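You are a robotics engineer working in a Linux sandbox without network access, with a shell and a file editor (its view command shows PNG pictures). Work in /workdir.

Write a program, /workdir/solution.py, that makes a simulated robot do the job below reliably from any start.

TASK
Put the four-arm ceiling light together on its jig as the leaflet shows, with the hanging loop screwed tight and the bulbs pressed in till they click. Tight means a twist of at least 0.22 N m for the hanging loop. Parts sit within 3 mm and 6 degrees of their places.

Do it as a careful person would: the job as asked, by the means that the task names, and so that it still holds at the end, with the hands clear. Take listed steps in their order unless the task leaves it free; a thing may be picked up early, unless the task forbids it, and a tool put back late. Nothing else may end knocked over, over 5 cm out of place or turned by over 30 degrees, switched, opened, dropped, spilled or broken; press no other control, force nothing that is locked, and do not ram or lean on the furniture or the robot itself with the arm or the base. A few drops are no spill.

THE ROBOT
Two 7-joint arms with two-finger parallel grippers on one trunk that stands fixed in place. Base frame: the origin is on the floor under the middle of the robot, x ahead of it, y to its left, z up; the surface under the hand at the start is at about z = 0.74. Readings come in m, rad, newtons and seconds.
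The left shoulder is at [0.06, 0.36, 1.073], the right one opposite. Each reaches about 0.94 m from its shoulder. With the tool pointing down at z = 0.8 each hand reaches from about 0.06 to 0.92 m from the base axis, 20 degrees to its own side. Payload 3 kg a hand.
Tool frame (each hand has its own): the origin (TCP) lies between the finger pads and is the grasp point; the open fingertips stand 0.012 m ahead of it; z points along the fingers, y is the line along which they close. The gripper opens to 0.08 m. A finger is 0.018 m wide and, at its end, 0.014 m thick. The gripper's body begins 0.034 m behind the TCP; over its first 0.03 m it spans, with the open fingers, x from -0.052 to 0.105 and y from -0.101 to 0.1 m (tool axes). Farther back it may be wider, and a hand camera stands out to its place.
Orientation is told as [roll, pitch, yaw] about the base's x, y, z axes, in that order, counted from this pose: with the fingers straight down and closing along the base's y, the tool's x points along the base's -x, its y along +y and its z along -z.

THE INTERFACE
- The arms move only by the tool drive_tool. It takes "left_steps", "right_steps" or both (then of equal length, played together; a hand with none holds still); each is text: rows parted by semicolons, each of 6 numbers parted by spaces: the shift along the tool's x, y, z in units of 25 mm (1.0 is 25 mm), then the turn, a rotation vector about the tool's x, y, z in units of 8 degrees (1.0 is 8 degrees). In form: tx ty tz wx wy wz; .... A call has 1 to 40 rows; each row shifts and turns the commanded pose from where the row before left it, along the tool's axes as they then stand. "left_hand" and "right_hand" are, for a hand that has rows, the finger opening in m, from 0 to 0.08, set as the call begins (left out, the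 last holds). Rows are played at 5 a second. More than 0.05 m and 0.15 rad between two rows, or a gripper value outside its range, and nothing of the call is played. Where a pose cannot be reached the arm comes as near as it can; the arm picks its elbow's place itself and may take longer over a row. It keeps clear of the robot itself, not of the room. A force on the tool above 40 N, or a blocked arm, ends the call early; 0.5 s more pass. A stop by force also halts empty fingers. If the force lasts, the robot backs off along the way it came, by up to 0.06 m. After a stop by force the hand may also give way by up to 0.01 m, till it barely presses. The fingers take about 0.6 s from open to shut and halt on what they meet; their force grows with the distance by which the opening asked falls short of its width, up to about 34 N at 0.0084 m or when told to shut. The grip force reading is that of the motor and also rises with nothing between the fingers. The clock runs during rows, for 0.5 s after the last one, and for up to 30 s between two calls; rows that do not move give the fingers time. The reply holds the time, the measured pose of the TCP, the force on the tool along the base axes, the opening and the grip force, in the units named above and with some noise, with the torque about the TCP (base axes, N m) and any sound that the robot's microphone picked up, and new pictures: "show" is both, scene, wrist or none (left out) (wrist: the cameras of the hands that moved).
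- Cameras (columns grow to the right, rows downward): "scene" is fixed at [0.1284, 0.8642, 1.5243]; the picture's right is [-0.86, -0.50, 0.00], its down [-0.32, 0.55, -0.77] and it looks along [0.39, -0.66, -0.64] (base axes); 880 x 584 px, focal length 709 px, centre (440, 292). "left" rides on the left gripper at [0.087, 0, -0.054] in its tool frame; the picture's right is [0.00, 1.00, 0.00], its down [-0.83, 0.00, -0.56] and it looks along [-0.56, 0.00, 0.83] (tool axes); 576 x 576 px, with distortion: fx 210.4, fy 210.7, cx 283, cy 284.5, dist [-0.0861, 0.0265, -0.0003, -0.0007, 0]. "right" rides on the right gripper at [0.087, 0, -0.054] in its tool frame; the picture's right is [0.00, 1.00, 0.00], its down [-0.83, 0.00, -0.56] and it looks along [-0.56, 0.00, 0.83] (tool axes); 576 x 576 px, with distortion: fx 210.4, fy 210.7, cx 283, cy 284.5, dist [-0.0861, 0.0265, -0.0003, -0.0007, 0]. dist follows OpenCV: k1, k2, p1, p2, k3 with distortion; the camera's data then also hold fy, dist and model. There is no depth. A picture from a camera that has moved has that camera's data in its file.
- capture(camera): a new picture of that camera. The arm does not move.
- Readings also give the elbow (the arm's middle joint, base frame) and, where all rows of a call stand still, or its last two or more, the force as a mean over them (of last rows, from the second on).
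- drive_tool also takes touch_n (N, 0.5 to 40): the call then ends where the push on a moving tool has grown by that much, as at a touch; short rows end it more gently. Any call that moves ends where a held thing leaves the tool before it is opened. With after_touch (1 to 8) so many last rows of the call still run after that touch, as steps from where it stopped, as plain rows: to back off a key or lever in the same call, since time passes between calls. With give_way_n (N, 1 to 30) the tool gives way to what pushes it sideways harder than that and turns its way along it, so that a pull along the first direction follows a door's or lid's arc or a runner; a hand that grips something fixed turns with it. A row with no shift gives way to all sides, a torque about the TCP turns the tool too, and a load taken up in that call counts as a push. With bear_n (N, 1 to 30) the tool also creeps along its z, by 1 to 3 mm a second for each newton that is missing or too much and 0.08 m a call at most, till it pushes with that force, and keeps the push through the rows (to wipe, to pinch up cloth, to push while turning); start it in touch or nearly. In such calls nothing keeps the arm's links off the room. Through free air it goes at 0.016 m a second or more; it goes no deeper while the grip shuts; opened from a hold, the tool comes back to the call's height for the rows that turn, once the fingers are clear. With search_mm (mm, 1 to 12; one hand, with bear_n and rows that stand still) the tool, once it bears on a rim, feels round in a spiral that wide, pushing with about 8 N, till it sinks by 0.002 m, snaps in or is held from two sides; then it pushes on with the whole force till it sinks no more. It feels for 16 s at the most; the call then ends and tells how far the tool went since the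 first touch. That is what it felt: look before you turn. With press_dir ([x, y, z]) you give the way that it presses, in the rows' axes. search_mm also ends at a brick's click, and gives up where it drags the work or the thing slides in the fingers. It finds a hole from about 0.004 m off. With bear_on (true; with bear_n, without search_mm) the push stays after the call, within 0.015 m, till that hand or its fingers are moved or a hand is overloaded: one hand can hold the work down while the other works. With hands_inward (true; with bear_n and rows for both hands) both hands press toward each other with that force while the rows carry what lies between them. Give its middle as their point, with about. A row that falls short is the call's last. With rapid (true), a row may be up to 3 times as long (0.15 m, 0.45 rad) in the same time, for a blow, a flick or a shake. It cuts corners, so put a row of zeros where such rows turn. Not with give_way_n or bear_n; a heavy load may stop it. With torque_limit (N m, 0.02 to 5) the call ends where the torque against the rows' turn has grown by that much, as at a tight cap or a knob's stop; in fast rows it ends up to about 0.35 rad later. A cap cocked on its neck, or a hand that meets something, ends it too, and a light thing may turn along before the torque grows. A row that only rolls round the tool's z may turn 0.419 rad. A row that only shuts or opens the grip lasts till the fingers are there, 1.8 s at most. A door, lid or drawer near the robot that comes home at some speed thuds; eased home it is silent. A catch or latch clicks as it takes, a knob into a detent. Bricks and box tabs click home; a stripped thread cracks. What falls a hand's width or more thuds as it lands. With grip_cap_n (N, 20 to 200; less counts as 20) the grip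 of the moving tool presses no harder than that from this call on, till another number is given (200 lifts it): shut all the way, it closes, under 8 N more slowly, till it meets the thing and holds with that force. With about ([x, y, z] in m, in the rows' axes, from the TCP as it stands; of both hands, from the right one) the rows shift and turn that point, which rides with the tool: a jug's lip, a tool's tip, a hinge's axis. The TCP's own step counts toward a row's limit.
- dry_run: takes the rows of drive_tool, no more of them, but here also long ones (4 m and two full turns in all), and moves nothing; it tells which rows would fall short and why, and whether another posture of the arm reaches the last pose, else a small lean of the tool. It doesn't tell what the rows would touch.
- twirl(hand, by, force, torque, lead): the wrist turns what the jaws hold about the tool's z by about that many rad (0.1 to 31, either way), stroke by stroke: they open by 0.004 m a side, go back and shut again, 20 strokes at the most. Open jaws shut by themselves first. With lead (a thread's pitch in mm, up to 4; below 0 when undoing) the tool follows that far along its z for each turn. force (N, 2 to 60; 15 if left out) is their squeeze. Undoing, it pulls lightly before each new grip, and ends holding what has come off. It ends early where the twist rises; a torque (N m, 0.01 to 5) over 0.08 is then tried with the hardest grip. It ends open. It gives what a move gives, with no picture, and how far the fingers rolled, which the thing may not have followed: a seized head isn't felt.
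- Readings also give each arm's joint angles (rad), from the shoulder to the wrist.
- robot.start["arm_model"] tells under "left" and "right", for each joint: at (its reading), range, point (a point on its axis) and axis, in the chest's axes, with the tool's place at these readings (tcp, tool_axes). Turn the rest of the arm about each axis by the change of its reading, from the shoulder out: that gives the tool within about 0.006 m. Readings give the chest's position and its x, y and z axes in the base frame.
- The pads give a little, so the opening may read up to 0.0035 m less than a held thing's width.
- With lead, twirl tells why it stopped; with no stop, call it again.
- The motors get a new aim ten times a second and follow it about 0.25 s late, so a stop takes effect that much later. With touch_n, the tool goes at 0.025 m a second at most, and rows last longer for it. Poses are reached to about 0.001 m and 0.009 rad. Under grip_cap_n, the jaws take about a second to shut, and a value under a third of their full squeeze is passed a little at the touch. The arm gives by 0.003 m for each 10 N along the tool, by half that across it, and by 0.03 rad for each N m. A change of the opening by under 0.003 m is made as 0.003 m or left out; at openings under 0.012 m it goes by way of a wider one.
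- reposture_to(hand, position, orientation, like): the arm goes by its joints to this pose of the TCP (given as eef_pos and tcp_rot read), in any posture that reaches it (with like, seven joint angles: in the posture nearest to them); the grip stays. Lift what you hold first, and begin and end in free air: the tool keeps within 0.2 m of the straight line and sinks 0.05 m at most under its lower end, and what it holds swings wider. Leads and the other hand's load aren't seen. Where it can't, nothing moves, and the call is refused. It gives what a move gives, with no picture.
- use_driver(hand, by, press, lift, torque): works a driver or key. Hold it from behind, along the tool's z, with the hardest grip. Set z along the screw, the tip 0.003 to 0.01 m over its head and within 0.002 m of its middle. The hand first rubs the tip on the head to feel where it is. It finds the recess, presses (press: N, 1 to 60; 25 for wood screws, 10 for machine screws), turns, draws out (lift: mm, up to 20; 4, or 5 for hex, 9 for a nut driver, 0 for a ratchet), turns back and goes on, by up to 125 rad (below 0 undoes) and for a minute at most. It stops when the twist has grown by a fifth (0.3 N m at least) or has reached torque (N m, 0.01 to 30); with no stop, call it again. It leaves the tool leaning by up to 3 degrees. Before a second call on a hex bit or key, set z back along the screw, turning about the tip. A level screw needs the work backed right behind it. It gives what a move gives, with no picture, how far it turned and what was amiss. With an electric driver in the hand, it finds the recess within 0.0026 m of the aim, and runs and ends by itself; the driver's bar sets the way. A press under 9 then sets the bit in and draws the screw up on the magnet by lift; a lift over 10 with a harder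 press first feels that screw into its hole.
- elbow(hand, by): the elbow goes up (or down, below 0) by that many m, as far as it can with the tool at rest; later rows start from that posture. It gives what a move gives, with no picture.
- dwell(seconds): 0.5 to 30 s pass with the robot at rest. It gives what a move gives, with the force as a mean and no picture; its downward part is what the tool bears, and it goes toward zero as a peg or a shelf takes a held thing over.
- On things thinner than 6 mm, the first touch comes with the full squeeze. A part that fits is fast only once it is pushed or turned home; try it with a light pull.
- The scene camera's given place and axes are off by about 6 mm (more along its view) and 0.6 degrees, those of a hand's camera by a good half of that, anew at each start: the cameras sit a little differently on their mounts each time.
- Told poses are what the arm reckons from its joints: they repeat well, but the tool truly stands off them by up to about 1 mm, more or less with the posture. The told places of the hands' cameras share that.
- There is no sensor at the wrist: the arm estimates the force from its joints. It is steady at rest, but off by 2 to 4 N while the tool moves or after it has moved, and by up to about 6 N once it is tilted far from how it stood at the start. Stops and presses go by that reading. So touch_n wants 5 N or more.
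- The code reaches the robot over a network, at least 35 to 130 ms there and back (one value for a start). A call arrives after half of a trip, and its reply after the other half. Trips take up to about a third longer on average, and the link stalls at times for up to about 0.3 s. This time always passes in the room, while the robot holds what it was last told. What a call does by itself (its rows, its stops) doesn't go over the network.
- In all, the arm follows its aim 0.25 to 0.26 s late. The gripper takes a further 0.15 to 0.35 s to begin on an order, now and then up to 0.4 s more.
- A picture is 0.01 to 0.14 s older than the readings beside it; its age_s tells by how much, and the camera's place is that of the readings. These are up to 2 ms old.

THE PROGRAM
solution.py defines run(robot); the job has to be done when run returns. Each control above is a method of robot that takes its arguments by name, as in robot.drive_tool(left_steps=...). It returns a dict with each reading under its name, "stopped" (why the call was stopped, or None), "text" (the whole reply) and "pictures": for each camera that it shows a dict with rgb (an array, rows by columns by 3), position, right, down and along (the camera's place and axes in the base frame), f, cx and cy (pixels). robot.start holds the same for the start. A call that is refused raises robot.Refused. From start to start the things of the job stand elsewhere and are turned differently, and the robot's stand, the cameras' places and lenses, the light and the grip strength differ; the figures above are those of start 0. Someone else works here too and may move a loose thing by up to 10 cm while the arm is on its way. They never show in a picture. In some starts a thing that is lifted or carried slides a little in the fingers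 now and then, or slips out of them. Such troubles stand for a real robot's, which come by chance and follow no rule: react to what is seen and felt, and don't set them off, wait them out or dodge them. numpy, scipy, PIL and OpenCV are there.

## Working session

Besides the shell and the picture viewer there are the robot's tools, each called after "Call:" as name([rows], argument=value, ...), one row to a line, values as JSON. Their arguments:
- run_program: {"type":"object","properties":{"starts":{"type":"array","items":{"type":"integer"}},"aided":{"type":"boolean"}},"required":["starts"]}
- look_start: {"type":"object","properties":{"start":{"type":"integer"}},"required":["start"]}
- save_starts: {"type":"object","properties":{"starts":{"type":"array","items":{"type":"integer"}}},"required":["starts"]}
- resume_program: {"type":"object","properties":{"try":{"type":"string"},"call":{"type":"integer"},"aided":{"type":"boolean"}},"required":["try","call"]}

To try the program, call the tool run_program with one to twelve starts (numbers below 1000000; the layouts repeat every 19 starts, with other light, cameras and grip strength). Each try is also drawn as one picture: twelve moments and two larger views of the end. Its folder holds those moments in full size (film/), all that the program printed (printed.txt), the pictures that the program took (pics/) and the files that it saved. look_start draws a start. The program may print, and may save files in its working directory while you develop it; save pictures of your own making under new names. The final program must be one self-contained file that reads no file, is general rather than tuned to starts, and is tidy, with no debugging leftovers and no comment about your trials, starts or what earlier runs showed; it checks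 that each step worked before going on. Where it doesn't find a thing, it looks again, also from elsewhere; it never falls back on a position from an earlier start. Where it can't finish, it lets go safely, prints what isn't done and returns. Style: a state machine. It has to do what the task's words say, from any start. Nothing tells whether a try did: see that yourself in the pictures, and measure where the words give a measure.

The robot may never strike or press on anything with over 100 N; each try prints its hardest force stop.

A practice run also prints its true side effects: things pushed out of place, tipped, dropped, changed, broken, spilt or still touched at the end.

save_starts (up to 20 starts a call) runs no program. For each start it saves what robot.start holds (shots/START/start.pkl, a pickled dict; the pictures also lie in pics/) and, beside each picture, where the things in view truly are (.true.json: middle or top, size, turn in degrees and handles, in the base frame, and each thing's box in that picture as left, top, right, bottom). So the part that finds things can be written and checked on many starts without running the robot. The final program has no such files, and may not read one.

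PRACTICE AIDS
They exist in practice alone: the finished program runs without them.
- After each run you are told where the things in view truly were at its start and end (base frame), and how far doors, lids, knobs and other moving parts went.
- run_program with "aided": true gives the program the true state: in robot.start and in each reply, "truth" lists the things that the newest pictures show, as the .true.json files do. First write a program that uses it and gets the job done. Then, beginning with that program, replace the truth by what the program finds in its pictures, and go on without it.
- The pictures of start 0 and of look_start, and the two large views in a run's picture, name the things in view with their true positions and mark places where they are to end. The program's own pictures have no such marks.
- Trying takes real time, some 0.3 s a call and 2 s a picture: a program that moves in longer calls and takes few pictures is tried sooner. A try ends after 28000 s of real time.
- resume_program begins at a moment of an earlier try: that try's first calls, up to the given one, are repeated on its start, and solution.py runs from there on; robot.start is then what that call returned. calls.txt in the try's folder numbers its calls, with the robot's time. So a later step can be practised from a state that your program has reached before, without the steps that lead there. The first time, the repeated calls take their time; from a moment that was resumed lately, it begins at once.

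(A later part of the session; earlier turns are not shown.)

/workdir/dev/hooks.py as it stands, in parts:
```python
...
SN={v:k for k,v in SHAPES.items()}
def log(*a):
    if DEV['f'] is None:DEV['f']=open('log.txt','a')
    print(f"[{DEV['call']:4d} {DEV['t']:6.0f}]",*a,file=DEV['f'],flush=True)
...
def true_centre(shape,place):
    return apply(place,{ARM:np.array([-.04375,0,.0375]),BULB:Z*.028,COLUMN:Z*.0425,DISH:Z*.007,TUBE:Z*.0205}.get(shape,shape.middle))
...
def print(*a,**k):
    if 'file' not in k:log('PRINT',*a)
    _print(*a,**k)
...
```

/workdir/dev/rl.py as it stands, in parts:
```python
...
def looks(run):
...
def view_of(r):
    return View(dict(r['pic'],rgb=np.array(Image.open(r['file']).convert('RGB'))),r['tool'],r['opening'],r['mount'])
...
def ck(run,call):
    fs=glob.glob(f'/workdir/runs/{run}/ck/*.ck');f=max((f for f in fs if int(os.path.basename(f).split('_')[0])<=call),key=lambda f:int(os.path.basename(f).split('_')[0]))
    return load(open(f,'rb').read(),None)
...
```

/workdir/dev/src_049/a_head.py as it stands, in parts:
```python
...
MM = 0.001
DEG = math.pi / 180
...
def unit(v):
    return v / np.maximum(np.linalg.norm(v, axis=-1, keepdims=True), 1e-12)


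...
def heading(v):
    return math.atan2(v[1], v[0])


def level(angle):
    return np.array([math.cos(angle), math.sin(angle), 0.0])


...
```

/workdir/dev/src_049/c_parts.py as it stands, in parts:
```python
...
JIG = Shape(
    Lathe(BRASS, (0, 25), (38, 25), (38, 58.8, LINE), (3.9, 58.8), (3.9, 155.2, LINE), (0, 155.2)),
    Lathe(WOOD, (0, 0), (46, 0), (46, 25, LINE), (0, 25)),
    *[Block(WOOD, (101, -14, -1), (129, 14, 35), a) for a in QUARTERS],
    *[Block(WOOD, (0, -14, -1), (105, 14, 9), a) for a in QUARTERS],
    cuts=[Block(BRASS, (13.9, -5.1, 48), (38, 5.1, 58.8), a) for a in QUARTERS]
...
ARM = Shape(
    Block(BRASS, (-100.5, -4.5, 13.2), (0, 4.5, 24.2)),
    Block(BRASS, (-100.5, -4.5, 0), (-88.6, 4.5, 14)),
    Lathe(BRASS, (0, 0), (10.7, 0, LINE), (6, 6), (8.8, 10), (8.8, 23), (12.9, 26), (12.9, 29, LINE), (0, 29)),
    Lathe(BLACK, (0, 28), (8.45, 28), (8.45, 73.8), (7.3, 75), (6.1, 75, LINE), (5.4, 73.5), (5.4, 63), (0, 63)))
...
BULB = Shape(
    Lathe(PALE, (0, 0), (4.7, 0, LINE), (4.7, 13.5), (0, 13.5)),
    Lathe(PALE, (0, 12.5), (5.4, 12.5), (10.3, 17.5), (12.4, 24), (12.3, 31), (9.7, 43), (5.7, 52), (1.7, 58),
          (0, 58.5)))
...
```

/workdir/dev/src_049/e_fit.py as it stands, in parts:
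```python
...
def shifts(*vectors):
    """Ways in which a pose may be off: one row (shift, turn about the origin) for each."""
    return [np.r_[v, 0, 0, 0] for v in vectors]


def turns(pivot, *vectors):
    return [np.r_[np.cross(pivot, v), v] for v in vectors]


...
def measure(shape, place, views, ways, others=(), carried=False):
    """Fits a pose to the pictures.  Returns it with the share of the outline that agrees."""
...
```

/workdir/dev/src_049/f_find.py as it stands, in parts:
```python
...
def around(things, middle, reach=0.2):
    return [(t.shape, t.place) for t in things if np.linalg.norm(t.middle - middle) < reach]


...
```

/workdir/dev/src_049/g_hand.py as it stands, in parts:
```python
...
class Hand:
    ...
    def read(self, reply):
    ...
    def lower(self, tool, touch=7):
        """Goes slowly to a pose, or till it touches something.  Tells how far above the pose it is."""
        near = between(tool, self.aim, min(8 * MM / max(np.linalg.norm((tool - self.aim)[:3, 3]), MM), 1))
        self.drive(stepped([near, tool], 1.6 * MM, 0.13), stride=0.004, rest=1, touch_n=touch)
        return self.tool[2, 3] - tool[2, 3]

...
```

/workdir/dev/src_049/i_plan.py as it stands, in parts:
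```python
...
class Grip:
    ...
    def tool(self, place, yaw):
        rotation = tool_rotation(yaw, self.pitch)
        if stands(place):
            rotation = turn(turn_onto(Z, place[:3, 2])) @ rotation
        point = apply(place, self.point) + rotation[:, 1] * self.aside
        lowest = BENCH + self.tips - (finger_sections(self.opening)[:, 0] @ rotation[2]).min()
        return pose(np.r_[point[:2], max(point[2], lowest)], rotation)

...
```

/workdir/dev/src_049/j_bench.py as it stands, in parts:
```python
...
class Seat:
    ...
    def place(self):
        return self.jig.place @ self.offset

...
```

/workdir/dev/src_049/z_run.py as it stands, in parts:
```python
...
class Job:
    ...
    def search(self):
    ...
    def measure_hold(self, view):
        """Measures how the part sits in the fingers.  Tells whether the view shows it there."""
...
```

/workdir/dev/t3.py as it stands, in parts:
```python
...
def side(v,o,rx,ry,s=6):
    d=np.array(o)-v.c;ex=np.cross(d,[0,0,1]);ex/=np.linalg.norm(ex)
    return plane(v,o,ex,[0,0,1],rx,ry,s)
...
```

View /workdir/runs/049_start131/film.png

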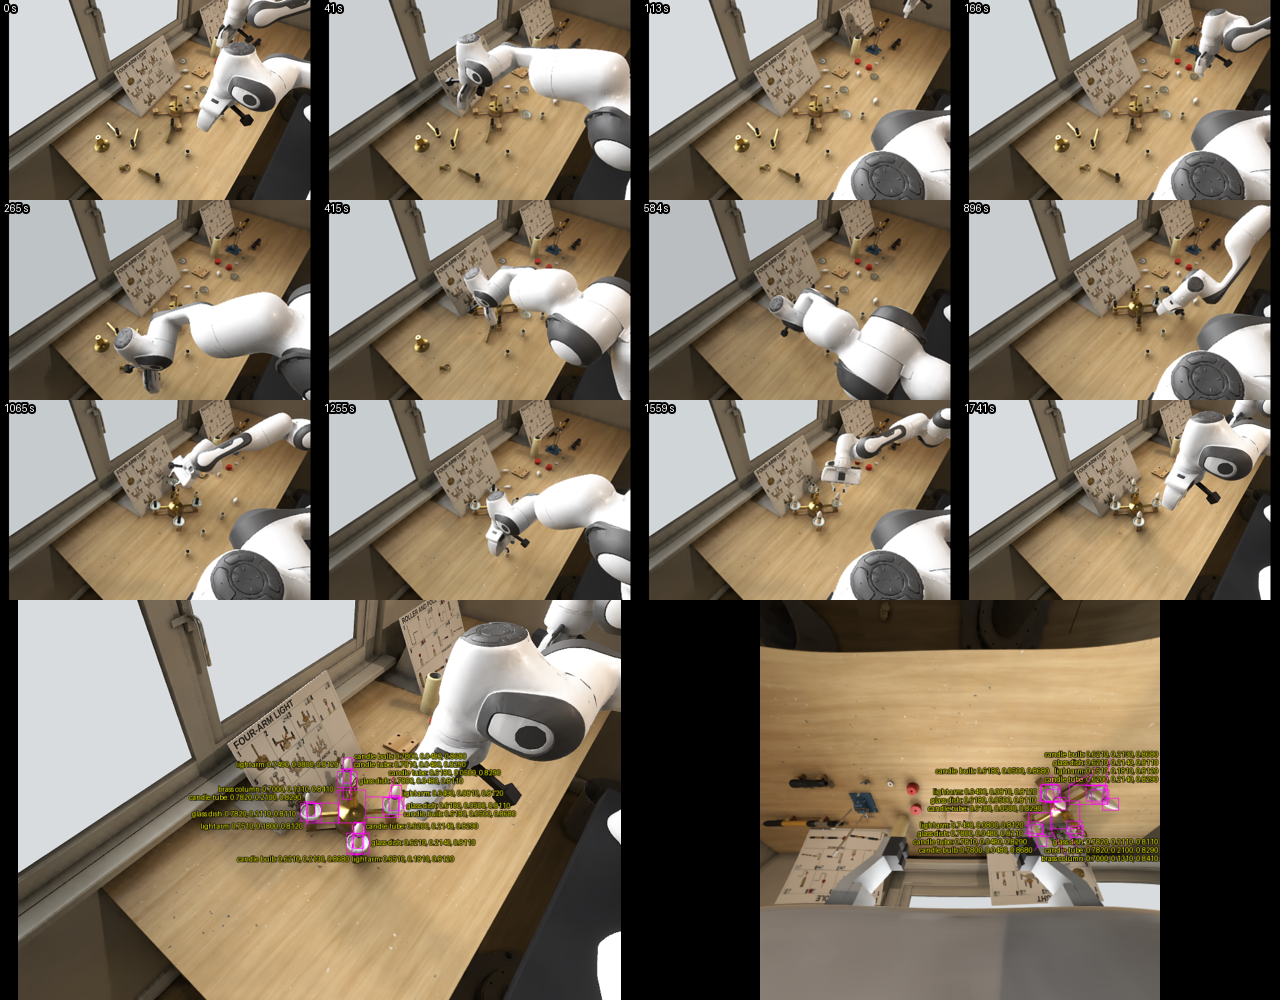

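```bash
cd /workdir; cat dev/rl.py; cat dev/v10.py; cat dev/env.py; sed -n '/^def plan_pushing/,/^def /p;/^def viewpoints/,/^def /p;/^def plan_screwing/,/^def /p' src/i_plan.py; grep -n "^def \|^class " src/i_plan.py src/h_space.py
```

```text
exec(open('/workdir/dev/env.py').read())
def looks(run):
    out={};d=glob.glob(f'/workdir/runs/{run}')[0];f=open(d+'/looks.pkl','rb')
    while True:
        try:r=pickle.load(f)
        except EOFError:break
        r['dir']=d;out[r['call']]=r
    pics=[p for p in sorted(glob.glob(d+'/pics/*.png'),key=lambda p:int(os.path.basename(p).split('_')[0])) if 'scene' not in p]
    pos=np.array([json.load(open(p[:-3]+'json'))['position'] for p in pics]);k=0
    for r in out.values():
        while k<len(pics) and np.abs(pos[k]-r['pic']['position']).max()>1e-6:k+=1
        r['file']=pics[k] if k<len(pics) else None;k+=1
    return out
def view_of(r):
    return View(dict(r['pic'],rgb=np.array(Image.open(r['file']).convert('RGB'))),r['tool'],r['opening'],r['mount'])
def crop(v,point,half=0.05,size=430):
    d=np.linalg.norm(point-v.eye);uv=v.project(np.array([point]))[0];h=half*v.focal[0]/d
    z=size/2/h;M=np.array([[z,0,size/2-uv[0]*z],[0,z,size/2-uv[1]*z]])
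    return Image.fromarray(cv2.warpAffine(v.rgb,M,(size,size),flags=cv2.INTER_CUBIC)).rotate(180)
def devmod():
    g=globals()
    exec(compile(open('/workdir/src/z_run.py').read(),'z_run','exec'),g)
    src=open('/workdir/dev/hooks.py').read()
    exec(src[:src.index('class Spy')].replace("open('log.txt','a')","sys.stdout"),g)
def ck(run,call):
    fs=glob.glob(f'/workdir/runs/{run}/ck/*.ck');f=max((f for f in fs if int(os.path.basename(f).split('_')[0])<=call),key=lambda f:int(os.path.basename(f).split('_')[0]))
    return load(open(f,'rb').read(),None)
devmod()
_h=open('/workdir/dev/hooks.py').read();exec(_h[_h.index('def describe'):_h.index('def dev_step')])
exec(_h[_h.index('def true_centre'):_h.index('def wrapm')])
exec(open('/workdir/dev/rl.py').read())
ims=[]
L=looks('046_start120');p=np.array([.6,.13,.81])
for c in (109,114,117):
    v=view_of(L[c]);ims.append(crop(v,p,0.09,500))
p=np.array([.7,.13,.81])
for c in (132,142,145):
    v=view_of(L[c]);ims.append(crop(v,p,0.09,500))
sheet(ims,W=1520)
import glob,pickle,time,sys,os,json
for _f in sorted(glob.glob('/workdir/src/[a-y]_*.py')): exec(compile(open(_f).read(),_f,'exec'))
from PIL import Image,ImageDraw
np.set_printoptions(precision=2,suppress=True,linewidth=200)
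def tool_of(r,side):
    a=r[side+'_tcp_rot'];return pose(r[side+'_eef_pos'],tool_rotation(a[2],a[1],a[0]))
def survey(n,cal=True):
    st,o=pickle.load(open(glob.glob(f'/workdir/runs/00[567]_start{n}/survey.pkl')[0],'rb'))
    cf=f'/workdir/dev/cal{n}.pkl';C=pickle.load(open(cf,'rb')) if cal and os.path.exists(cf) else {}
    vs={s:[View(r['pictures'][s],tool_of(r,s),r[s+'_width'],C[s] if C else np.eye(4)) for r in o if r['side']==s] for s in SIDES}
    T={}
    for r in [st]+o:
        for t in r['truth']:T[(t['name'],tuple(np.round(t['centre'],2)))]=t
    return st,vs,list(T.values())
def truth_pose(t):
    c=np.array(t['centre']);y=t['yaw']*DEG;k=t['name'].split()[1]
    if k=='arm':return k,pose(np.r_[(c+level(y)*0.04375)[:2],BENCH],turn(Z*y))
    if k=='bulb':
        R=turn(Z*(y-math.pi/2))@turn(Y*t['tilt']*DEG);return k,pose(c-R[:,2]*.028,R)
    return k,pose(np.r_[c[:2],BENCH])
def sheet(ims,out='/workdir/dev/a.png',W=1750):
    x=y=h=0;pos=[];ims=[Image.fromarray(i) if isinstance(i,np.ndarray) else i for i in ims]
    for i in ims:
        if x+i.width>W:x=0;y+=h;h=0
        pos.append((x,y));x+=i.width+4;h=max(h,i.height+4)
    im=Image.new('RGB',(W,y+h))
    for i,p in zip(ims,pos):im.paste(i,p)
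    im.save(out)
def overlay(items,v,size=430,pad=8,flip=True,focus=None):
    """items: (shape, world pose)"""
    uvs=[]
    for S,T in items:
        p,t=S.outline(apply(inverse(T),v.eye),max(1.0*MM,np.linalg.norm(T[:3,3]-v.eye)/150));uv=v.project(apply(T,p));uvs.append(uv[v.shows(uv)])
    uv=uvs[0] if focus is None else v.project(np.array(focus))
    if len(uv)==0:return Image.new('RGB',(20,20))
    lo=np.clip(uv.min(0)-pad,0,575);hi=np.clip(uv.max(0)+pad,0,575);z=size/max(max(hi-lo),1)
    M=np.array([[z,0,-lo[0]*z],[0,z,-lo[1]*z]]);im=cv2.warpAffine(v.rgb,M,tuple(np.maximum((hi-lo)*z,2).astype(int)),flags=cv2.INTER_CUBIC)
    for k,uv in enumerate(uvs):
        for u in (uv-lo)*z:cv2.circle(im,tuple(np.round(u).astype(int)),1,[(0,255,255),(255,0,255),(0,255,0)][k%3],-1)
    im=Image.fromarray(im)
    return im.rotate(180) if flip else im
SH={'arm':ARM,'column':COLUMN,'dish':DISH,'tube':TUBE,'bulb':BULB,'loop':LOOP}
def saved(run):
    S=pickle.load(open(glob.glob(f'/workdir/runs/{run}*/saved.pkl')[0],'rb'))
    def f(v):return [f(x) for x in v] if isinstance(v,list) else View(*v['view']) if isinstance(v,dict) and 'view' in v else v
    return {k:f(v) for k,v in S.items()}
def tool_from(f):
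    j=json.load(open(f));R=np.array([j['right'],j['down'],j['along']]).T
    C=np.array([[0,1,0],[-.829,0,-.559],[-.559,0,.829]]).T
    Rt=Rotation.from_matrix(R@np.linalg.inv(C)).as_matrix();return pose(np.array(j['position'])-Rt@[.087,0,-.054],Rt)
def viewpoints(hands, spot, terrain, count):
    """The hand that can best look at a spot from several sides, with its poses."""
    spot = np.r_[spot[:2], max(BENCH, spot[2] - 0.1)]
    tools = np.array([pose(spot + Z * height - back * level(yaw), tool_rotation(yaw))
                      for back, height in ((0.04, 0.16), (0.05, 0.23), (0.17, 0.19), (0.28, 0.24)) for yaw in YAWS])
    eyes = tools[:, :3, 3] + 0.087 * tools[:, :3, 0]
    near = crowding(tools, terrain, finger_points(0.08)) + 6 * np.linalg.norm(eyes - spot, axis=1)
    choices = []
    for hand in hands:
        costs, chosen, total = strain(hand, tools, terrain, near), [], 0
        for _ in range(count):
            best = costs.argmin()
            chosen, total = chosen + [tools[best]] * int(costs[best] < np.inf), total + min(costs[best], 20)
            costs = costs + 3 * np.exp(-(np.linalg.norm(eyes - eyes[best], axis=1) / 0.12) ** 2)
        order = np.argsort(hand.chain.solve(chosen)[0][:, 6]) if chosen else []
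        choices.append((total + 1.5 * hand.parked, hand, [chosen[k] for k in order]))
    return min(choices, key=lambda choice: choice[0])[1:]


def plan_pushing(hands, point, terrain):
def plan_pushing(hands, point, terrain):
    """The hand that can best press straight down on a point with the tip of one shut finger, and its pose."""
    tools = np.array([pose(point + Z * 12 * MM + level(yaw + math.pi / 2) * 7 * MM, tool_rotation(yaw)) for yaw in YAWS])
    costs = np.array([strain(hand, tools, terrain, crowding(tools, terrain) + hand.parked) for hand in hands])
    which, best = np.unravel_index(costs.argmin(), costs.shape)
    return hands[which], tools[best]


def plan_screwing(hands, ring, terrain):
def plan_screwing(hands, ring, terrain):
    """The hand that can best turn the loop in half turns, and the yaw at which its strokes end."""
    tools = np.array([pose(ring, tool_rotation(yaw)) for yaw in YAWS])
    choices = []
    for hand in hands:
        costs = strain(hand, tools, terrain, crowding(tools, terrain))
        for k, yaw in enumerate(YAWS):
            choices.append((np.roll(costs, 3 - k)[:17].max(), hand, yaw))
    return min(choices, key=lambda choice: choice[0])[1:]
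src/i_plan.py:5:class Grip:
src/i_plan.py:48:class Pinch(Grip):
src/i_plan.py:83:class Drag(Grip):
src/i_plan.py:113:def grips(along, width, cost=0.0, pitches=LEANS, fitting=(), **how):
src/i_plan.py:121:def mirrored(along, width, cost, pitches=LEANS, aside=0, skew=0, square=0, tips=2):
src/i_plan.py:126:def propped(along, width):
src/i_plan.py:166:def stands(place):
src/i_plan.py:170:def flipped(place):
src/i_plan.py:174:def grips_for(shape, place):
src/i_plan.py:179:class Move:
src/i_plan.py:195:def cheapest(moves):
src/i_plan.py:199:def takes(hands, thing, terrain, fitting=False, enough=0.0):
src/i_plan.py:220:def distinct(moves, count):
src/i_plan.py:231:def best_seating(hand, shape, holds, seats, terrain):
src/i_plan.py:241:def plan_fitting(hands, thing, seats, terrain):
src/i_plan.py:256:def open_spots(terrain, bare, radius, middle):
src/i_plan.py:269:def equal_holds(take):
src/i_plan.py:276:def plan_aside(hands, thing, seats, terrain, later_terrain, bare):
src/i_plan.py:295:def free_slides(points, terrain, lengths):
src/i_plan.py:303:def way_out(hand, thing, terrain):
src/i_plan.py:316:def plan_dragging(hands, thing, terrain, bare):
src/i_plan.py:341:def plan_turning_over(hands, thing, terrain, bare):
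src/i_plan.py:357:def cost_from(hands, shape, places, seats, terrain):
src/i_plan.py:374:def viewpoints(hands, spot, terrain, count):
src/i_plan.py:393:def plan_pushing(hands, point, terrain):
src/i_plan.py:401:def plan_screwing(hands, ring, terrain):
src/h_space.py:12:def disc(radius):
src/h_space.py:16:def cells_of(points):
src/h_space.py:23:def map_clutter(views, known):
src/h_space.py:60:def box_points(low, high, step):
src/h_space.py:64:def ball_points(radius, count):
src/h_space.py:72:def finger_points(opening):
src/h_space.py:98:class Terrain:
src/h_space.py:129:def carried(tools, points):
src/h_space.py:135:def tightness(room):
src/h_space.py:139:def crowding(tools, terrain, near=None, seats=None, lean=66 * DEG):
src/h_space.py:157:def links_clear(chain, postures, terrain, berth):
src/h_space.py:169:def strain(hand, tools, terrain, costs):
src/h_space.py:183:def route(chain, start, end, terrain, near):
src/h_space.py:216:def skirting(hand, path, terrain, near, centre):
src/h_space.py:241:def lowered(hand, path, terrain, near):
```

```bash
cd /workdir; cat > dev/t70.py <<'E'
exec(open('/workdir/dev/rl.py').read())
import re
half=int(sys.argv[1])
for d in sorted(glob.glob('/workdir/runs/049_*'))[half::2]:
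    run=os.path.basename(d);txt=open(d+'/log.txt').read()
    c0=int(re.search(r'\[ *(\d+) +\d+\] INSPECT\n',txt)[1]);c1=int(re.search(r'\[ *(\d+) +\d+\]   INSPECTED',txt)[1])
    L=looks(run);views=[view_of(r) for c,r in L.items() if c0<c<=c1]
    T=[r['truth'] for c,r in L.items() if c0<c<=c1]
    job,state,call=ck(run,c1);b=job.bench
    hub=np.array([round(b.jig.place[0,3]/.05)*.05,round((b.jig.place[1,3]-.03)/.05)*.05+.03])
    print(run,len(views),state,'jig err',(b.jig.place[:2,3]-hub)*1e3,'yaw %.2f'%((heading(b.jig.place[:3,0])/DEG)%90-45))
    for arm in b.seats[:4]:
        u=unit((arm.place-b.jig.place)[:3,3]*[1,1,0]);t=np.cross(Z,u)
        a=(math.floor(heading(u)/(math.pi/2))+.5)*math.pi/2;nom=hub+.115*level(a)[:2]
        s=f'   {a/DEG:5.0f}'
        for seat in [arm]+[x for x in b.seats if x.under is arm]:
            m=(seat.part.place-seat.place)[:3,3]*1e3
            key=SN[seat.shape].lower();tr=[q for TT in T for q in TT if key in q['name'] and np.linalg.norm(np.array(q['centre'][:2])-nom)<.01]
            e=np.r_[(np.array(tr[0]['centre'][:2])-nom)*1e3,0] if tr else np.full(3,np.nan)
            s+=f' | {key} t {m@t:5.1f}/{e@t:5.1f} r {m@u:5.1f}/{e@u:5.1f}'
        print(s)
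E
python dev/t70.py 0 > dev/o1 & python dev/t70.py 1 > dev/o2; wait; cat dev/o1 dev/o2
```

```text
049_start128 5 State.SEARCH jig err [ 0.4 -0.4] yaw 0.07
      45 | arm t  -0.3/  nan r  -0.0/  nan | dish t   0.7/  0.7 r  -0.7/  0.3 | tube t  -0.1/ -0.7 r  -0.1/  0.3 | bulb t   0.0/  0.0 r  -0.4/ -0.4
049_start129 5 State.FINISH jig err [ 0.2 -0.2] yaw -0.04
      45 | arm t  -0.2/  nan r   0.1/  nan | dish t  -1.3/ -1.4 r  -0.8/ -0.4 | tube t   0.3/ -0.7 r  -0.6/ -1.2 | bulb t  -0.4/ -1.4 r  -0.6/ -0.4
     135 | arm t  -0.2/  nan r  -0.0/  nan | dish t  -0.4/ -0.7 r  -1.1/ -1.2 | tube t  -0.5/ -0.7 r  -0.7/ -1.2 | bulb t  -0.1/  nan r  -0.4/  nan
    -135 | arm t  -0.5/  nan r  -0.0/  nan | dish t  -0.3/ -0.0 r  -0.1/ -0.4 | tube t  -0.0/ -0.7 r  -0.8/ -1.2 | bulb t  -0.2/ -0.7 r  -0.1/  0.3
     -45 | arm t   0.2/  nan r   0.1/  nan | dish t   0.4/  0.7 r  -0.4/  0.3 | tube t   0.1/ -0.0 r  -0.2/ -0.4 | bulb t  -0.0/ -0.0 r   0.1/ -0.4
049_start131 5 State.FINISH jig err [-0.6  1.2] yaw -0.01
      45 | arm t  -0.3/  nan r   0.1/  nan | dish t  -0.7/ -0.7 r  -0.3/  0.3 | tube t  -1.1/ -1.4 r   0.2/ -0.4 | bulb t  -0.5/  nan r  -0.0/  nan
     135 | arm t  -0.6/  nan r   0.1/  nan | dish t  -0.2/ -3.5 r   0.5/  0.3 | tube t  -1.7/ -2.8 r  -0.0/  1.0 | bulb t  -1.2/ -2.8 r  -0.4/ -0.4
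    -135 | arm t  -0.6/  nan r  -0.0/  nan | dish t  -1.3/ -1.4 r  -0.3/ -0.4 | tube t  -1.3/ -1.4 r  -0.5/ -0.4 | bulb t  -0.8/ -1.4 r  -0.1/ -0.4
     -45 | arm t  -0.6/  nan r   0.1/  nan | dish t  -1.4/ -1.4 r  -0.0/ -0.4 | tube t  -0.7/ -0.7 r  -0.1/  0.3 | bulb t  -0.8/ -1.4 r  -0.2/ -0.4
049_start133 5 State.FINISH jig err [ 0.4 -0.4] yaw -0.01
      45 | arm t  -0.5/  nan r   0.3/  nan | dish t  -2.1/ -2.1 r  -0.8/  0.3 | tube t  -1.0/ -0.7 r  -0.1/  0.3 | bulb t  -0.8/ -1.4 r  -0.5/ -0.4
     135 | arm t  -0.1/  nan r  -0.0/  nan | dish t  -0.4/ -0.7 r  -1.1/ -1.2 | tube t  -0.2/ -0.7 r  -0.3/  0.3 | bulb t  -0.1/ -0.0 r  -0.4/ -0.4
    -135 | arm t  -0.1/  nan r   0.3/  nan | dish t  -0.3/ -0.0 r  -0.5/ -0.4 | tube t   0.3/ -0.0 r  -0.6/ -0.4 | bulb t  -0.1/ -0.0 r  -0.2/ -0.4
     -45 | arm t  -0.1/  nan r   0.0/  nan | dish t   0.3/  0.7 r   0.0/  0.3 | tube t   0.5/  0.7 r  -0.4/ -1.2 | bulb t   0.2/ -0.0 r   0.0/ -0.4
049_start135 5 State.FINISH jig err [-1.  -0.2] yaw 0.08
      45 | arm t  -0.0/  nan r   0.1/  nan | dish t   0.0/  0.7 r  -0.0/  0.3 | tube t  -0.5/  0.0 r  -0.3/ -0.4 | bulb t   0.1/  0.7 r   0.1/  0.3
     135 | arm t  -0.4/  nan r   0.0/  nan | dish t  -1.6/ -2.1 r   0.3/  0.3 | tube t  -1.4/ -1.4 r  -0.7/ -0.5 | bulb t  -0.5/ -0.7 r  -0.3/  0.3
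    -135 | arm t   0.1/  nan r   0.1/  nan | dish t  -0.7/ -0.7 r   0.8/  0.3 | tube t  -0.1/ -0.7 r   0.3/  0.3 | bulb t  -0.0/  nan r  -0.4/  nan
     -45 | arm t   0.0/  nan r  -0.0/  nan | dish t   1.1/  1.4 r  -0.0/ -0.4 | tube t   1.0/  1.4 r  -0.1/ -0.4 | bulb t   0.4/  1.4 r   0.4/ -0.4
049_start137 5 State.FINISH jig err [-1.1 -0.3] yaw -0.04
      45 | arm t  -0.6/  nan r  -0.3/  nan | dish t  -1.4/ -2.1 r   1.1/  0.3 | tube t  -1.2/ -2.1 r   0.7/  0.3 | bulb t  -0.5/ -0.7 r   0.4/  0.3
     135 | arm t  -0.8/  nan r   0.1/  nan | dish t   0.0/ -2.8 r   0.5/  1.0 | tube t  -1.6/ -2.8 r   0.1/ -0.4 | bulb t  -1.0/ -1.4 r  -0.2/ -0.4
    -135 | arm t  -0.0/  nan r   0.0/  nan | dish t  -0.2/ -0.0 r  -0.2/ -0.4 | tube t   0.5/  0.7 r  -0.1/  0.3 | bulb t  -0.0/ -0.0 r  -0.3/ -0.4
     -45 | arm t   0.2/  nan r   0.1/  nan | dish t   0.7/  0.7 r   0.8/  0.3 | tube t   0.7/  0.7 r   0.7/  0.3 | bulb t   0.3/  nan r   0.2/  nan
049_start146 5 State.FINISH jig err [0.1 0.1] yaw -0.03
      45 | arm t   0.0/  nan r  -0.0/  nan | dish t  -0.7/ -0.7 r  -0.0/  0.3 | tube t   0.1/ -0.0 r  -0.6/ -0.4 | bulb t  -0.1/  nan r  -0.1/  nan
     135 | arm t   0.0/  nan r   0.1/  nan | dish t  -1.0/ -1.4 r   0.5/  1.0 | tube t  -0.4/ -0.7 r   0.3/  0.3 | bulb t  -0.2/ -0.7 r  -0.3/  0.3
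    -135 | arm t  -0.4/  nan r  -0.0/  nan | dish t  -0.4/ -0.7 r   0.9/  0.3 | tube t  -0.6/ -0.7 r   0.6/  0.3 | bulb t  -0.1/ -0.7 r  -0.1/  0.3
     -45 | arm t  -0.1/  nan r   0.0/  nan | dish t   0.6/  0.7 r  -0.7/ -1.2 | tube t   0.1/  0.7 r  -0.6/ -1.2 | bulb t  -0.0/ -0.0 r  -0.2/ -0.4Traceback (most recent call last):
  File "/workdir/dev/t70.py", line 17, in <module>
    m=(seat.part.place-seat.place)[:3,3]*1e3
       ^^^^^^^^^^^^^^^
AttributeError: 'NoneType' object has no attribute 'place'
```

```bash
cd /workdir; cat > dev/t71.py <<'E'
exec(open('/workdir/dev/rl.py').read())
import re
half=int(sys.argv[1]);E=[]
for d in sorted(glob.glob('/workdir/runs/049_*'))[half::2]:
    run=os.path.basename(d);txt=open(d+'/log.txt').read();L=looks(run)
    for m in re.finditer(r'\[ *(\d+) +\d+\] PRESS\n',txt):
        c=int(m[1]);job,state,call=ck(run,c);b=job.bench;seat=job.move.seat;arm=seat.under
        hub=np.array([round(b.jig.place[0,3]/.05)*.05,round((b.jig.place[1,3]-.03)/.05)*.05+.03])
        u=arm.place[:3,0];t=arm.place[:3,1];a=(math.floor(heading(u)/(math.pi/2))+.5)*math.pi/2;nom=np.r_[hub+.115*level(a)[:2],0]
        r=L[max(k for k in L if k<=c)];v=view_of(r);job.measure_hold(v);P=v.tool@job.hold
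        tr=[q for q in r['truth'] if 'bulb' in q['name'] and np.linalg.norm(q['centre']-true_centre(BULB,P))<.01]
        be=(true_centre(BULB,P)-tr[0]['centre'])@t*1e3 if tr else np.nan
        others=[(BULB,P)]+around([x for x in b.things if x not in (b.jig,job.move.thing)],b.jig.middle)
        s=f'{run} {a/DEG:5.0f} {job.move.hand.side[0]} bulb {be:5.1f}';row=[be]
        for yaw in (0.4,0.1):
            pl,sup=measure(JIG,b.jig.place,[v],shifts(X*MM,Y*MM,Z*.3*MM)+turns(b.jig.middle,Z*yaw*DEG),others)
            je=((pl@arm.offset)[:3,3]-nom)@t*1e3;s+=f' | jig {je:5.1f} sup {sup:.2f} diff {be-je:5.1f}';row+=[be-je]
        # arm yaw
        others=[(BULB,P)]+around([x for x in b.things if x not in (arm.part,job.move.thing)],arm.place[:3,3])
        piv=b.jig.place[:3,3]+u*.026
        st=pl@arm.offset
        ap,sup=measure(ARM,st,[v],shifts(X*.3*MM,Y*.3*MM,Z*.3*MM)+turns(piv,Z*DEG),others)
        T=[(np.array(q['centre'])-nom)@t*1e3 for q in r['truth'] if q['name'].split()[1] in('dish','tube') and np.linalg.norm(q['centre'][:2]-nom[:2])<.01]
        ty=[q['yaw']%90-45 for q in r['truth'] if 'arm' in q['name'] and np.linalg.norm(q['centre'][:2]-nom[:2])<.05]
        s+=f' | arm {(ap-st)[:3,3]@t*1e3:5.1f} sup {sup:.2f} true {np.round(T,1)} {ty}'
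        print(s);E.append(row)
print(np.nanmean(E,0),np.nanstd(E,0))
E
python dev/t71.py 0 > dev/o1 & python dev/t71.py 1 > dev/o2; wait; cat dev/o1 dev/o2
```

```text
049_start128  -135 r bulb   0.3 | jig   1.4 sup 0.44 diff  -1.1 | jig   1.4 sup 0.44 diff  -1.1 | arm  -1.0 sup 0.63 true [0. 0.] [0.0]
049_start128   -45 r bulb  -0.2 | jig  -0.1 sup 0.40 diff  -0.1 | jig   0.2 sup 0.39 diff  -0.5 | arm  -1.5 sup 0.66 true [-1.4 -1.4] [-1.0]
049_start128   135 l bulb   nan | jig  -0.1 sup 0.44 diff   nan | jig  -0.1 sup 0.44 diff   nan | arm  -1.6 sup 0.60 true [-2.8 -2.8] [-1.0]
049_start128    45 l bulb  -0.5 | jig  -0.4 sup 0.42 diff  -0.1 | jig  -0.5 sup 0.42 diff   0.0 | arm  -0.3 sup 0.57 true [0.7 1.4] [0.0]
049_start130   135 l bulb   0.4 | jig  -0.3 sup 0.46 diff   0.7 | jig  -0.3 sup 0.46 diff   0.6 | arm  -0.9 sup 0.67 true [-2.1 -2.1] [-1.0]
049_start130    45 l bulb   0.1 | jig   0.3 sup 0.40 diff  -0.2 | jig  -0.1 sup 0.39 diff   0.2 | arm  -0.9 sup 0.60 true [-0.7 -0.7] [0.0]
049_start130  -135 r bulb   nan | jig  -0.0 sup 0.45 diff   nan | jig  -0.5 sup 0.42 diff   nan | arm  -1.9 sup 0.71 true [-0.7 -0.7] [-1.0]
049_start130   -45 r bulb  -0.5 | jig  -0.8 sup 0.45 diff   0.4 | jig  -0.8 sup 0.45 diff   0.3 | arm  -0.7 sup 0.67 true [-0. -0.] [0.0]
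049_start132  -135 r bulb   nan | jig  -0.8 sup 0.40 diff   nan | jig  -0.9 sup 0.41 diff   nan | arm  -2.1 sup 0.65 true [-2.1 -2.1] [-1.0]
049_start132   -45 r bulb   1.3 | jig  -0.1 sup 0.40 diff   1.4 | jig   0.3 sup 0.40 diff   1.0 | arm  -1.1 sup 0.59 true [-0.7 -0.7] [-1.0]
049_start132   135 l bulb   0.2 | jig  -1.1 sup 0.50 diff   1.4 | jig  -0.9 sup 0.50 diff   1.1 | arm  -0.2 sup 0.68 true [-1.4 -0.7] [0.0]
049_start132    45 l bulb  -0.0 | jig   0.3 sup 0.49 diff  -0.3 | jig   0.2 sup 0.49 diff  -0.2 | arm  -0.7 sup 0.71 true [-0.7 -0.7] [0.0]
049_start134  -135 r bulb  -2.2 | jig  -0.3 sup 0.50 diff  -1.9 | jig  -0.6 sup 0.50 diff  -1.6 | arm  -0.7 sup 0.73 true [-0.7 -1.4] [0.0]
049_start134   -45 r bulb  -0.2 | jig  -0.4 sup 0.43 diff   0.2 | jig  -0.2 sup 0.43 diff  -0.0 | arm  -0.9 sup 0.60 true [-0.7  0. ] [-1.0]
049_start134   135 l bulb  -0.1 | jig  -0.6 sup 0.54 diff   0.5 | jig  -0.5 sup 0.53 diff   0.4 | arm   0.2 sup 0.69 true [-0.7 -1.4] [0.0]
049_start134    45 l bulb   nan | jig   0.8 sup 0.46 diff   nan | jig   0.6 sup 0.45 diff   nan | arm  -0.4 sup 0.63 true [-0.7 -0. ] [0.0]
049_start136  -135 r bulb   0.6 | jig   0.7 sup 0.45 diff  -0.0 | jig   0.2 sup 0.42 diff   0.4 | arm  -1.7 sup 0.72 true [-1.4 -0.7] [0.0]
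049_start136   -45 r bulb   0.2 | jig   1.2 sup 0.41 diff  -1.0 | jig   1.3 sup 0.41 diff  -1.1 | arm   0.8 sup 0.66 true [0.7 0.7] [0.0]
049_start136   135 r bulb   0.6 | jig  -2.4 sup 0.46 diff   3.0 | jig  -1.9 sup 0.44 diff   2.5 | arm  -0.5 sup 0.66 true [-1.4 -0. ] [0.0]
049_start136    45 l bulb   nan | jig  -0.3 sup 0.46 diff   nan | jig  -0.4 sup 0.46 diff   nan | arm  -1.1 sup 0.64 true [-0.7 -1.4] [0.0]
049_start138  -135 r bulb  -0.9 | jig   0.4 sup 0.41 diff  -1.3 | jig   0.1 sup 0.39 diff  -1.1 | arm  -0.9 sup 0.71 true [ 0.7 -0.7] [0.0]
049_start138   135 l bulb   0.2 | jig  -0.4 sup 0.48 diff   0.5 | jig  -0.2 sup 0.49 diff   0.4 | arm   0.8 sup 0.69 true [-1.4  0. ] [0.0]
049_start138   -45 r bulb   1.0 | jig   0.6 sup 0.43 diff   0.4 | jig   0.7 sup 0.43 diff   0.3 | arm  -0.9 sup 0.61 true [-1.4 -1.4] [-1.0]
049_start138    45 l bulb   nan | jig  -0.5 sup 0.48 diff   nan | jig  -0.5 sup 0.48 diff   nan | arm  -1.5 sup 0.64 true [-1.4 -1.4] [0.0]
[0.  0.1 0.1] [0.7 1.1 0.9]
049_start129  -135 r bulb   0.4 | jig   0.3 sup 0.38 diff   0.1 | jig   0.2 sup 0.38 diff   0.2 | arm  -1.3 sup 0.53 true [-0.7  0. ] [0.0]
049_start129   -45 r bulb   0.2 | jig  -0.5 sup 0.32 diff   0.7 | jig  -0.3 sup 0.31 diff   0.5 | arm   0.0 sup 0.49 true [0. 0.] [0.0]
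049_start129   135 r bulb   nan | jig  -1.2 sup 0.43 diff   nan | jig  -1.0 sup 0.43 diff   nan | arm  -0.6 sup 0.56 true [-0.7 -0.7] [0.0]
049_start129    45 l bulb  -0.3 | jig   0.0 sup 0.50 diff  -0.3 | jig  -0.0 sup 0.50 diff  -0.2 | arm  -0.5 sup 0.70 true [-1.4 -0.7] [0.0]
049_start131   135 l bulb  -0.0 | jig  -1.5 sup 0.31 diff   1.5 | jig  -0.8 sup 0.33 diff   0.8 | arm  -1.6 sup 0.56 true [-2.1 -3.5] [-1.0]
049_start131    45 l bulb   nan | jig   0.3 sup 0.34 diff   nan | jig   0.2 sup 0.33 diff   nan | arm  -1.2 sup 0.54 true [-1.4 -1.4] [-1.0]
049_start131  -135 r bulb  -0.3 | jig  -1.4 sup 0.50 diff   1.0 | jig  -1.6 sup 0.52 diff   1.3 | arm  -1.6 sup 0.72 true [-1.4 -1.4] [-1.0]
049_start131   -45 r bulb   0.2 | jig  -0.1 sup 0.48 diff   0.2 | jig   0.1 sup 0.47 diff   0.1 | arm  -1.6 sup 0.64 true [-1.4 -1.4] [-1.0]
049_start133   135 l bulb   1.2 | jig   0.1 sup 0.45 diff   1.1 | jig   0.3 sup 0.45 diff   0.9 | arm  -0.2 sup 0.65 true [-0.7 -0.7] [0.0]
049_start133  -135 r bulb   nan | jig   0.6 sup 0.37 diff   nan | jig   0.5 sup 0.36 diff   nan | arm  -1.7 sup 0.59 true [-1.4 -0.7] [-1.0]
049_start133   -45 r bulb  -0.3 | jig   1.3 sup 0.35 diff  -1.6 | jig   1.3 sup 0.35 diff  -1.6 | arm  -0.1 sup 0.53 true [ 0.  -0.7] [0.0]
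049_start133    45 l bulb  -2.1 | jig  -0.9 sup 0.44 diff  -1.2 | jig  -0.9 sup 0.44 diff  -1.2 | arm  -0.7 sup 0.68 true [-1.4 -0.7] [0.0]
049_start135  -135 r bulb  -0.2 | jig   0.5 sup 0.46 diff  -0.7 | jig   0.5 sup 0.46 diff  -0.6 | arm  -1.5 sup 0.73 true [-0.7 -0.7] [-1.0]
049_start135   -45 r bulb   0.3 | jig   0.9 sup 0.46 diff  -0.6 | jig   1.0 sup 0.45 diff  -0.8 | arm  -0.2 sup 0.70 true [-0. -0.] [0.0]
049_start135   135 l bulb   1.9 | jig   1.6 sup 0.42 diff   0.3 | jig   1.8 sup 0.42 diff   0.1 | arm  -0.4 sup 0.63 true [-1.4 -2.1] [0.0]
049_start135    45 l bulb  -1.1 | jig  -0.3 sup 0.40 diff  -0.8 | jig  -0.4 sup 0.39 diff  -0.7 | arm  -0.5 sup 0.56 true [-0.  -0.7] [0.0]
049_start137   135 l bulb   1.8 | jig  -0.5 sup 0.49 diff   2.3 | jig  -0.3 sup 0.48 diff   2.1 | arm  -0.1 sup 0.75 true [-1.4 -1.4] [0.0]
049_start137    45 l bulb  -0.6 | jig  -0.3 sup 0.51 diff  -0.3 | jig  -0.4 sup 0.51 diff  -0.2 | arm  -1.8 sup 0.71 true [-2.1 -2.1] [-1.0]
049_start137  -135 r bulb  -2.2 | jig  -1.2 sup 0.46 diff  -1.0 | jig  -1.3 sup 0.45 diff  -0.9 | arm  -1.3 sup 0.68 true [-0.7 -1.4] [-1.0]
049_start137   -45 r bulb   nan | jig  -0.4 sup 0.49 diff   nan | jig  -0.4 sup 0.49 diff   nan | arm  -0.5 sup 0.71 true [0. 0.] [0.0]
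049_start146   135 l bulb   0.4 | jig  -0.3 sup 0.57 diff   0.6 | jig  -0.2 sup 0.57 diff   0.6 | arm  -0.1 sup 0.73 true [-0.7 -1.4] [0.0]
049_start146  -135 r bulb  -0.3 | jig  -1.1 sup 0.42 diff   0.7 | jig  -1.2 sup 0.41 diff   0.9 | arm  -1.5 sup 0.69 true [-0.7 -0. ] [0.0]
049_start146   -45 r bulb  -0.5 | jig   0.7 sup 0.39 diff  -1.3 | jig   0.9 sup 0.38 diff  -1.4 | arm   0.0 sup 0.61 true [ 0.7 -0.7] [0.0]
049_start146    45 l bulb   nan | jig  -0.1 sup 0.56 diff   nan | jig  -0.2 sup 0.56 diff   nan | arm  -1.8 sup 0.68 true [-2.1 -1.4] [-1.0]
[-0.1  0.  -0. ] [1. 1. 1.]
```

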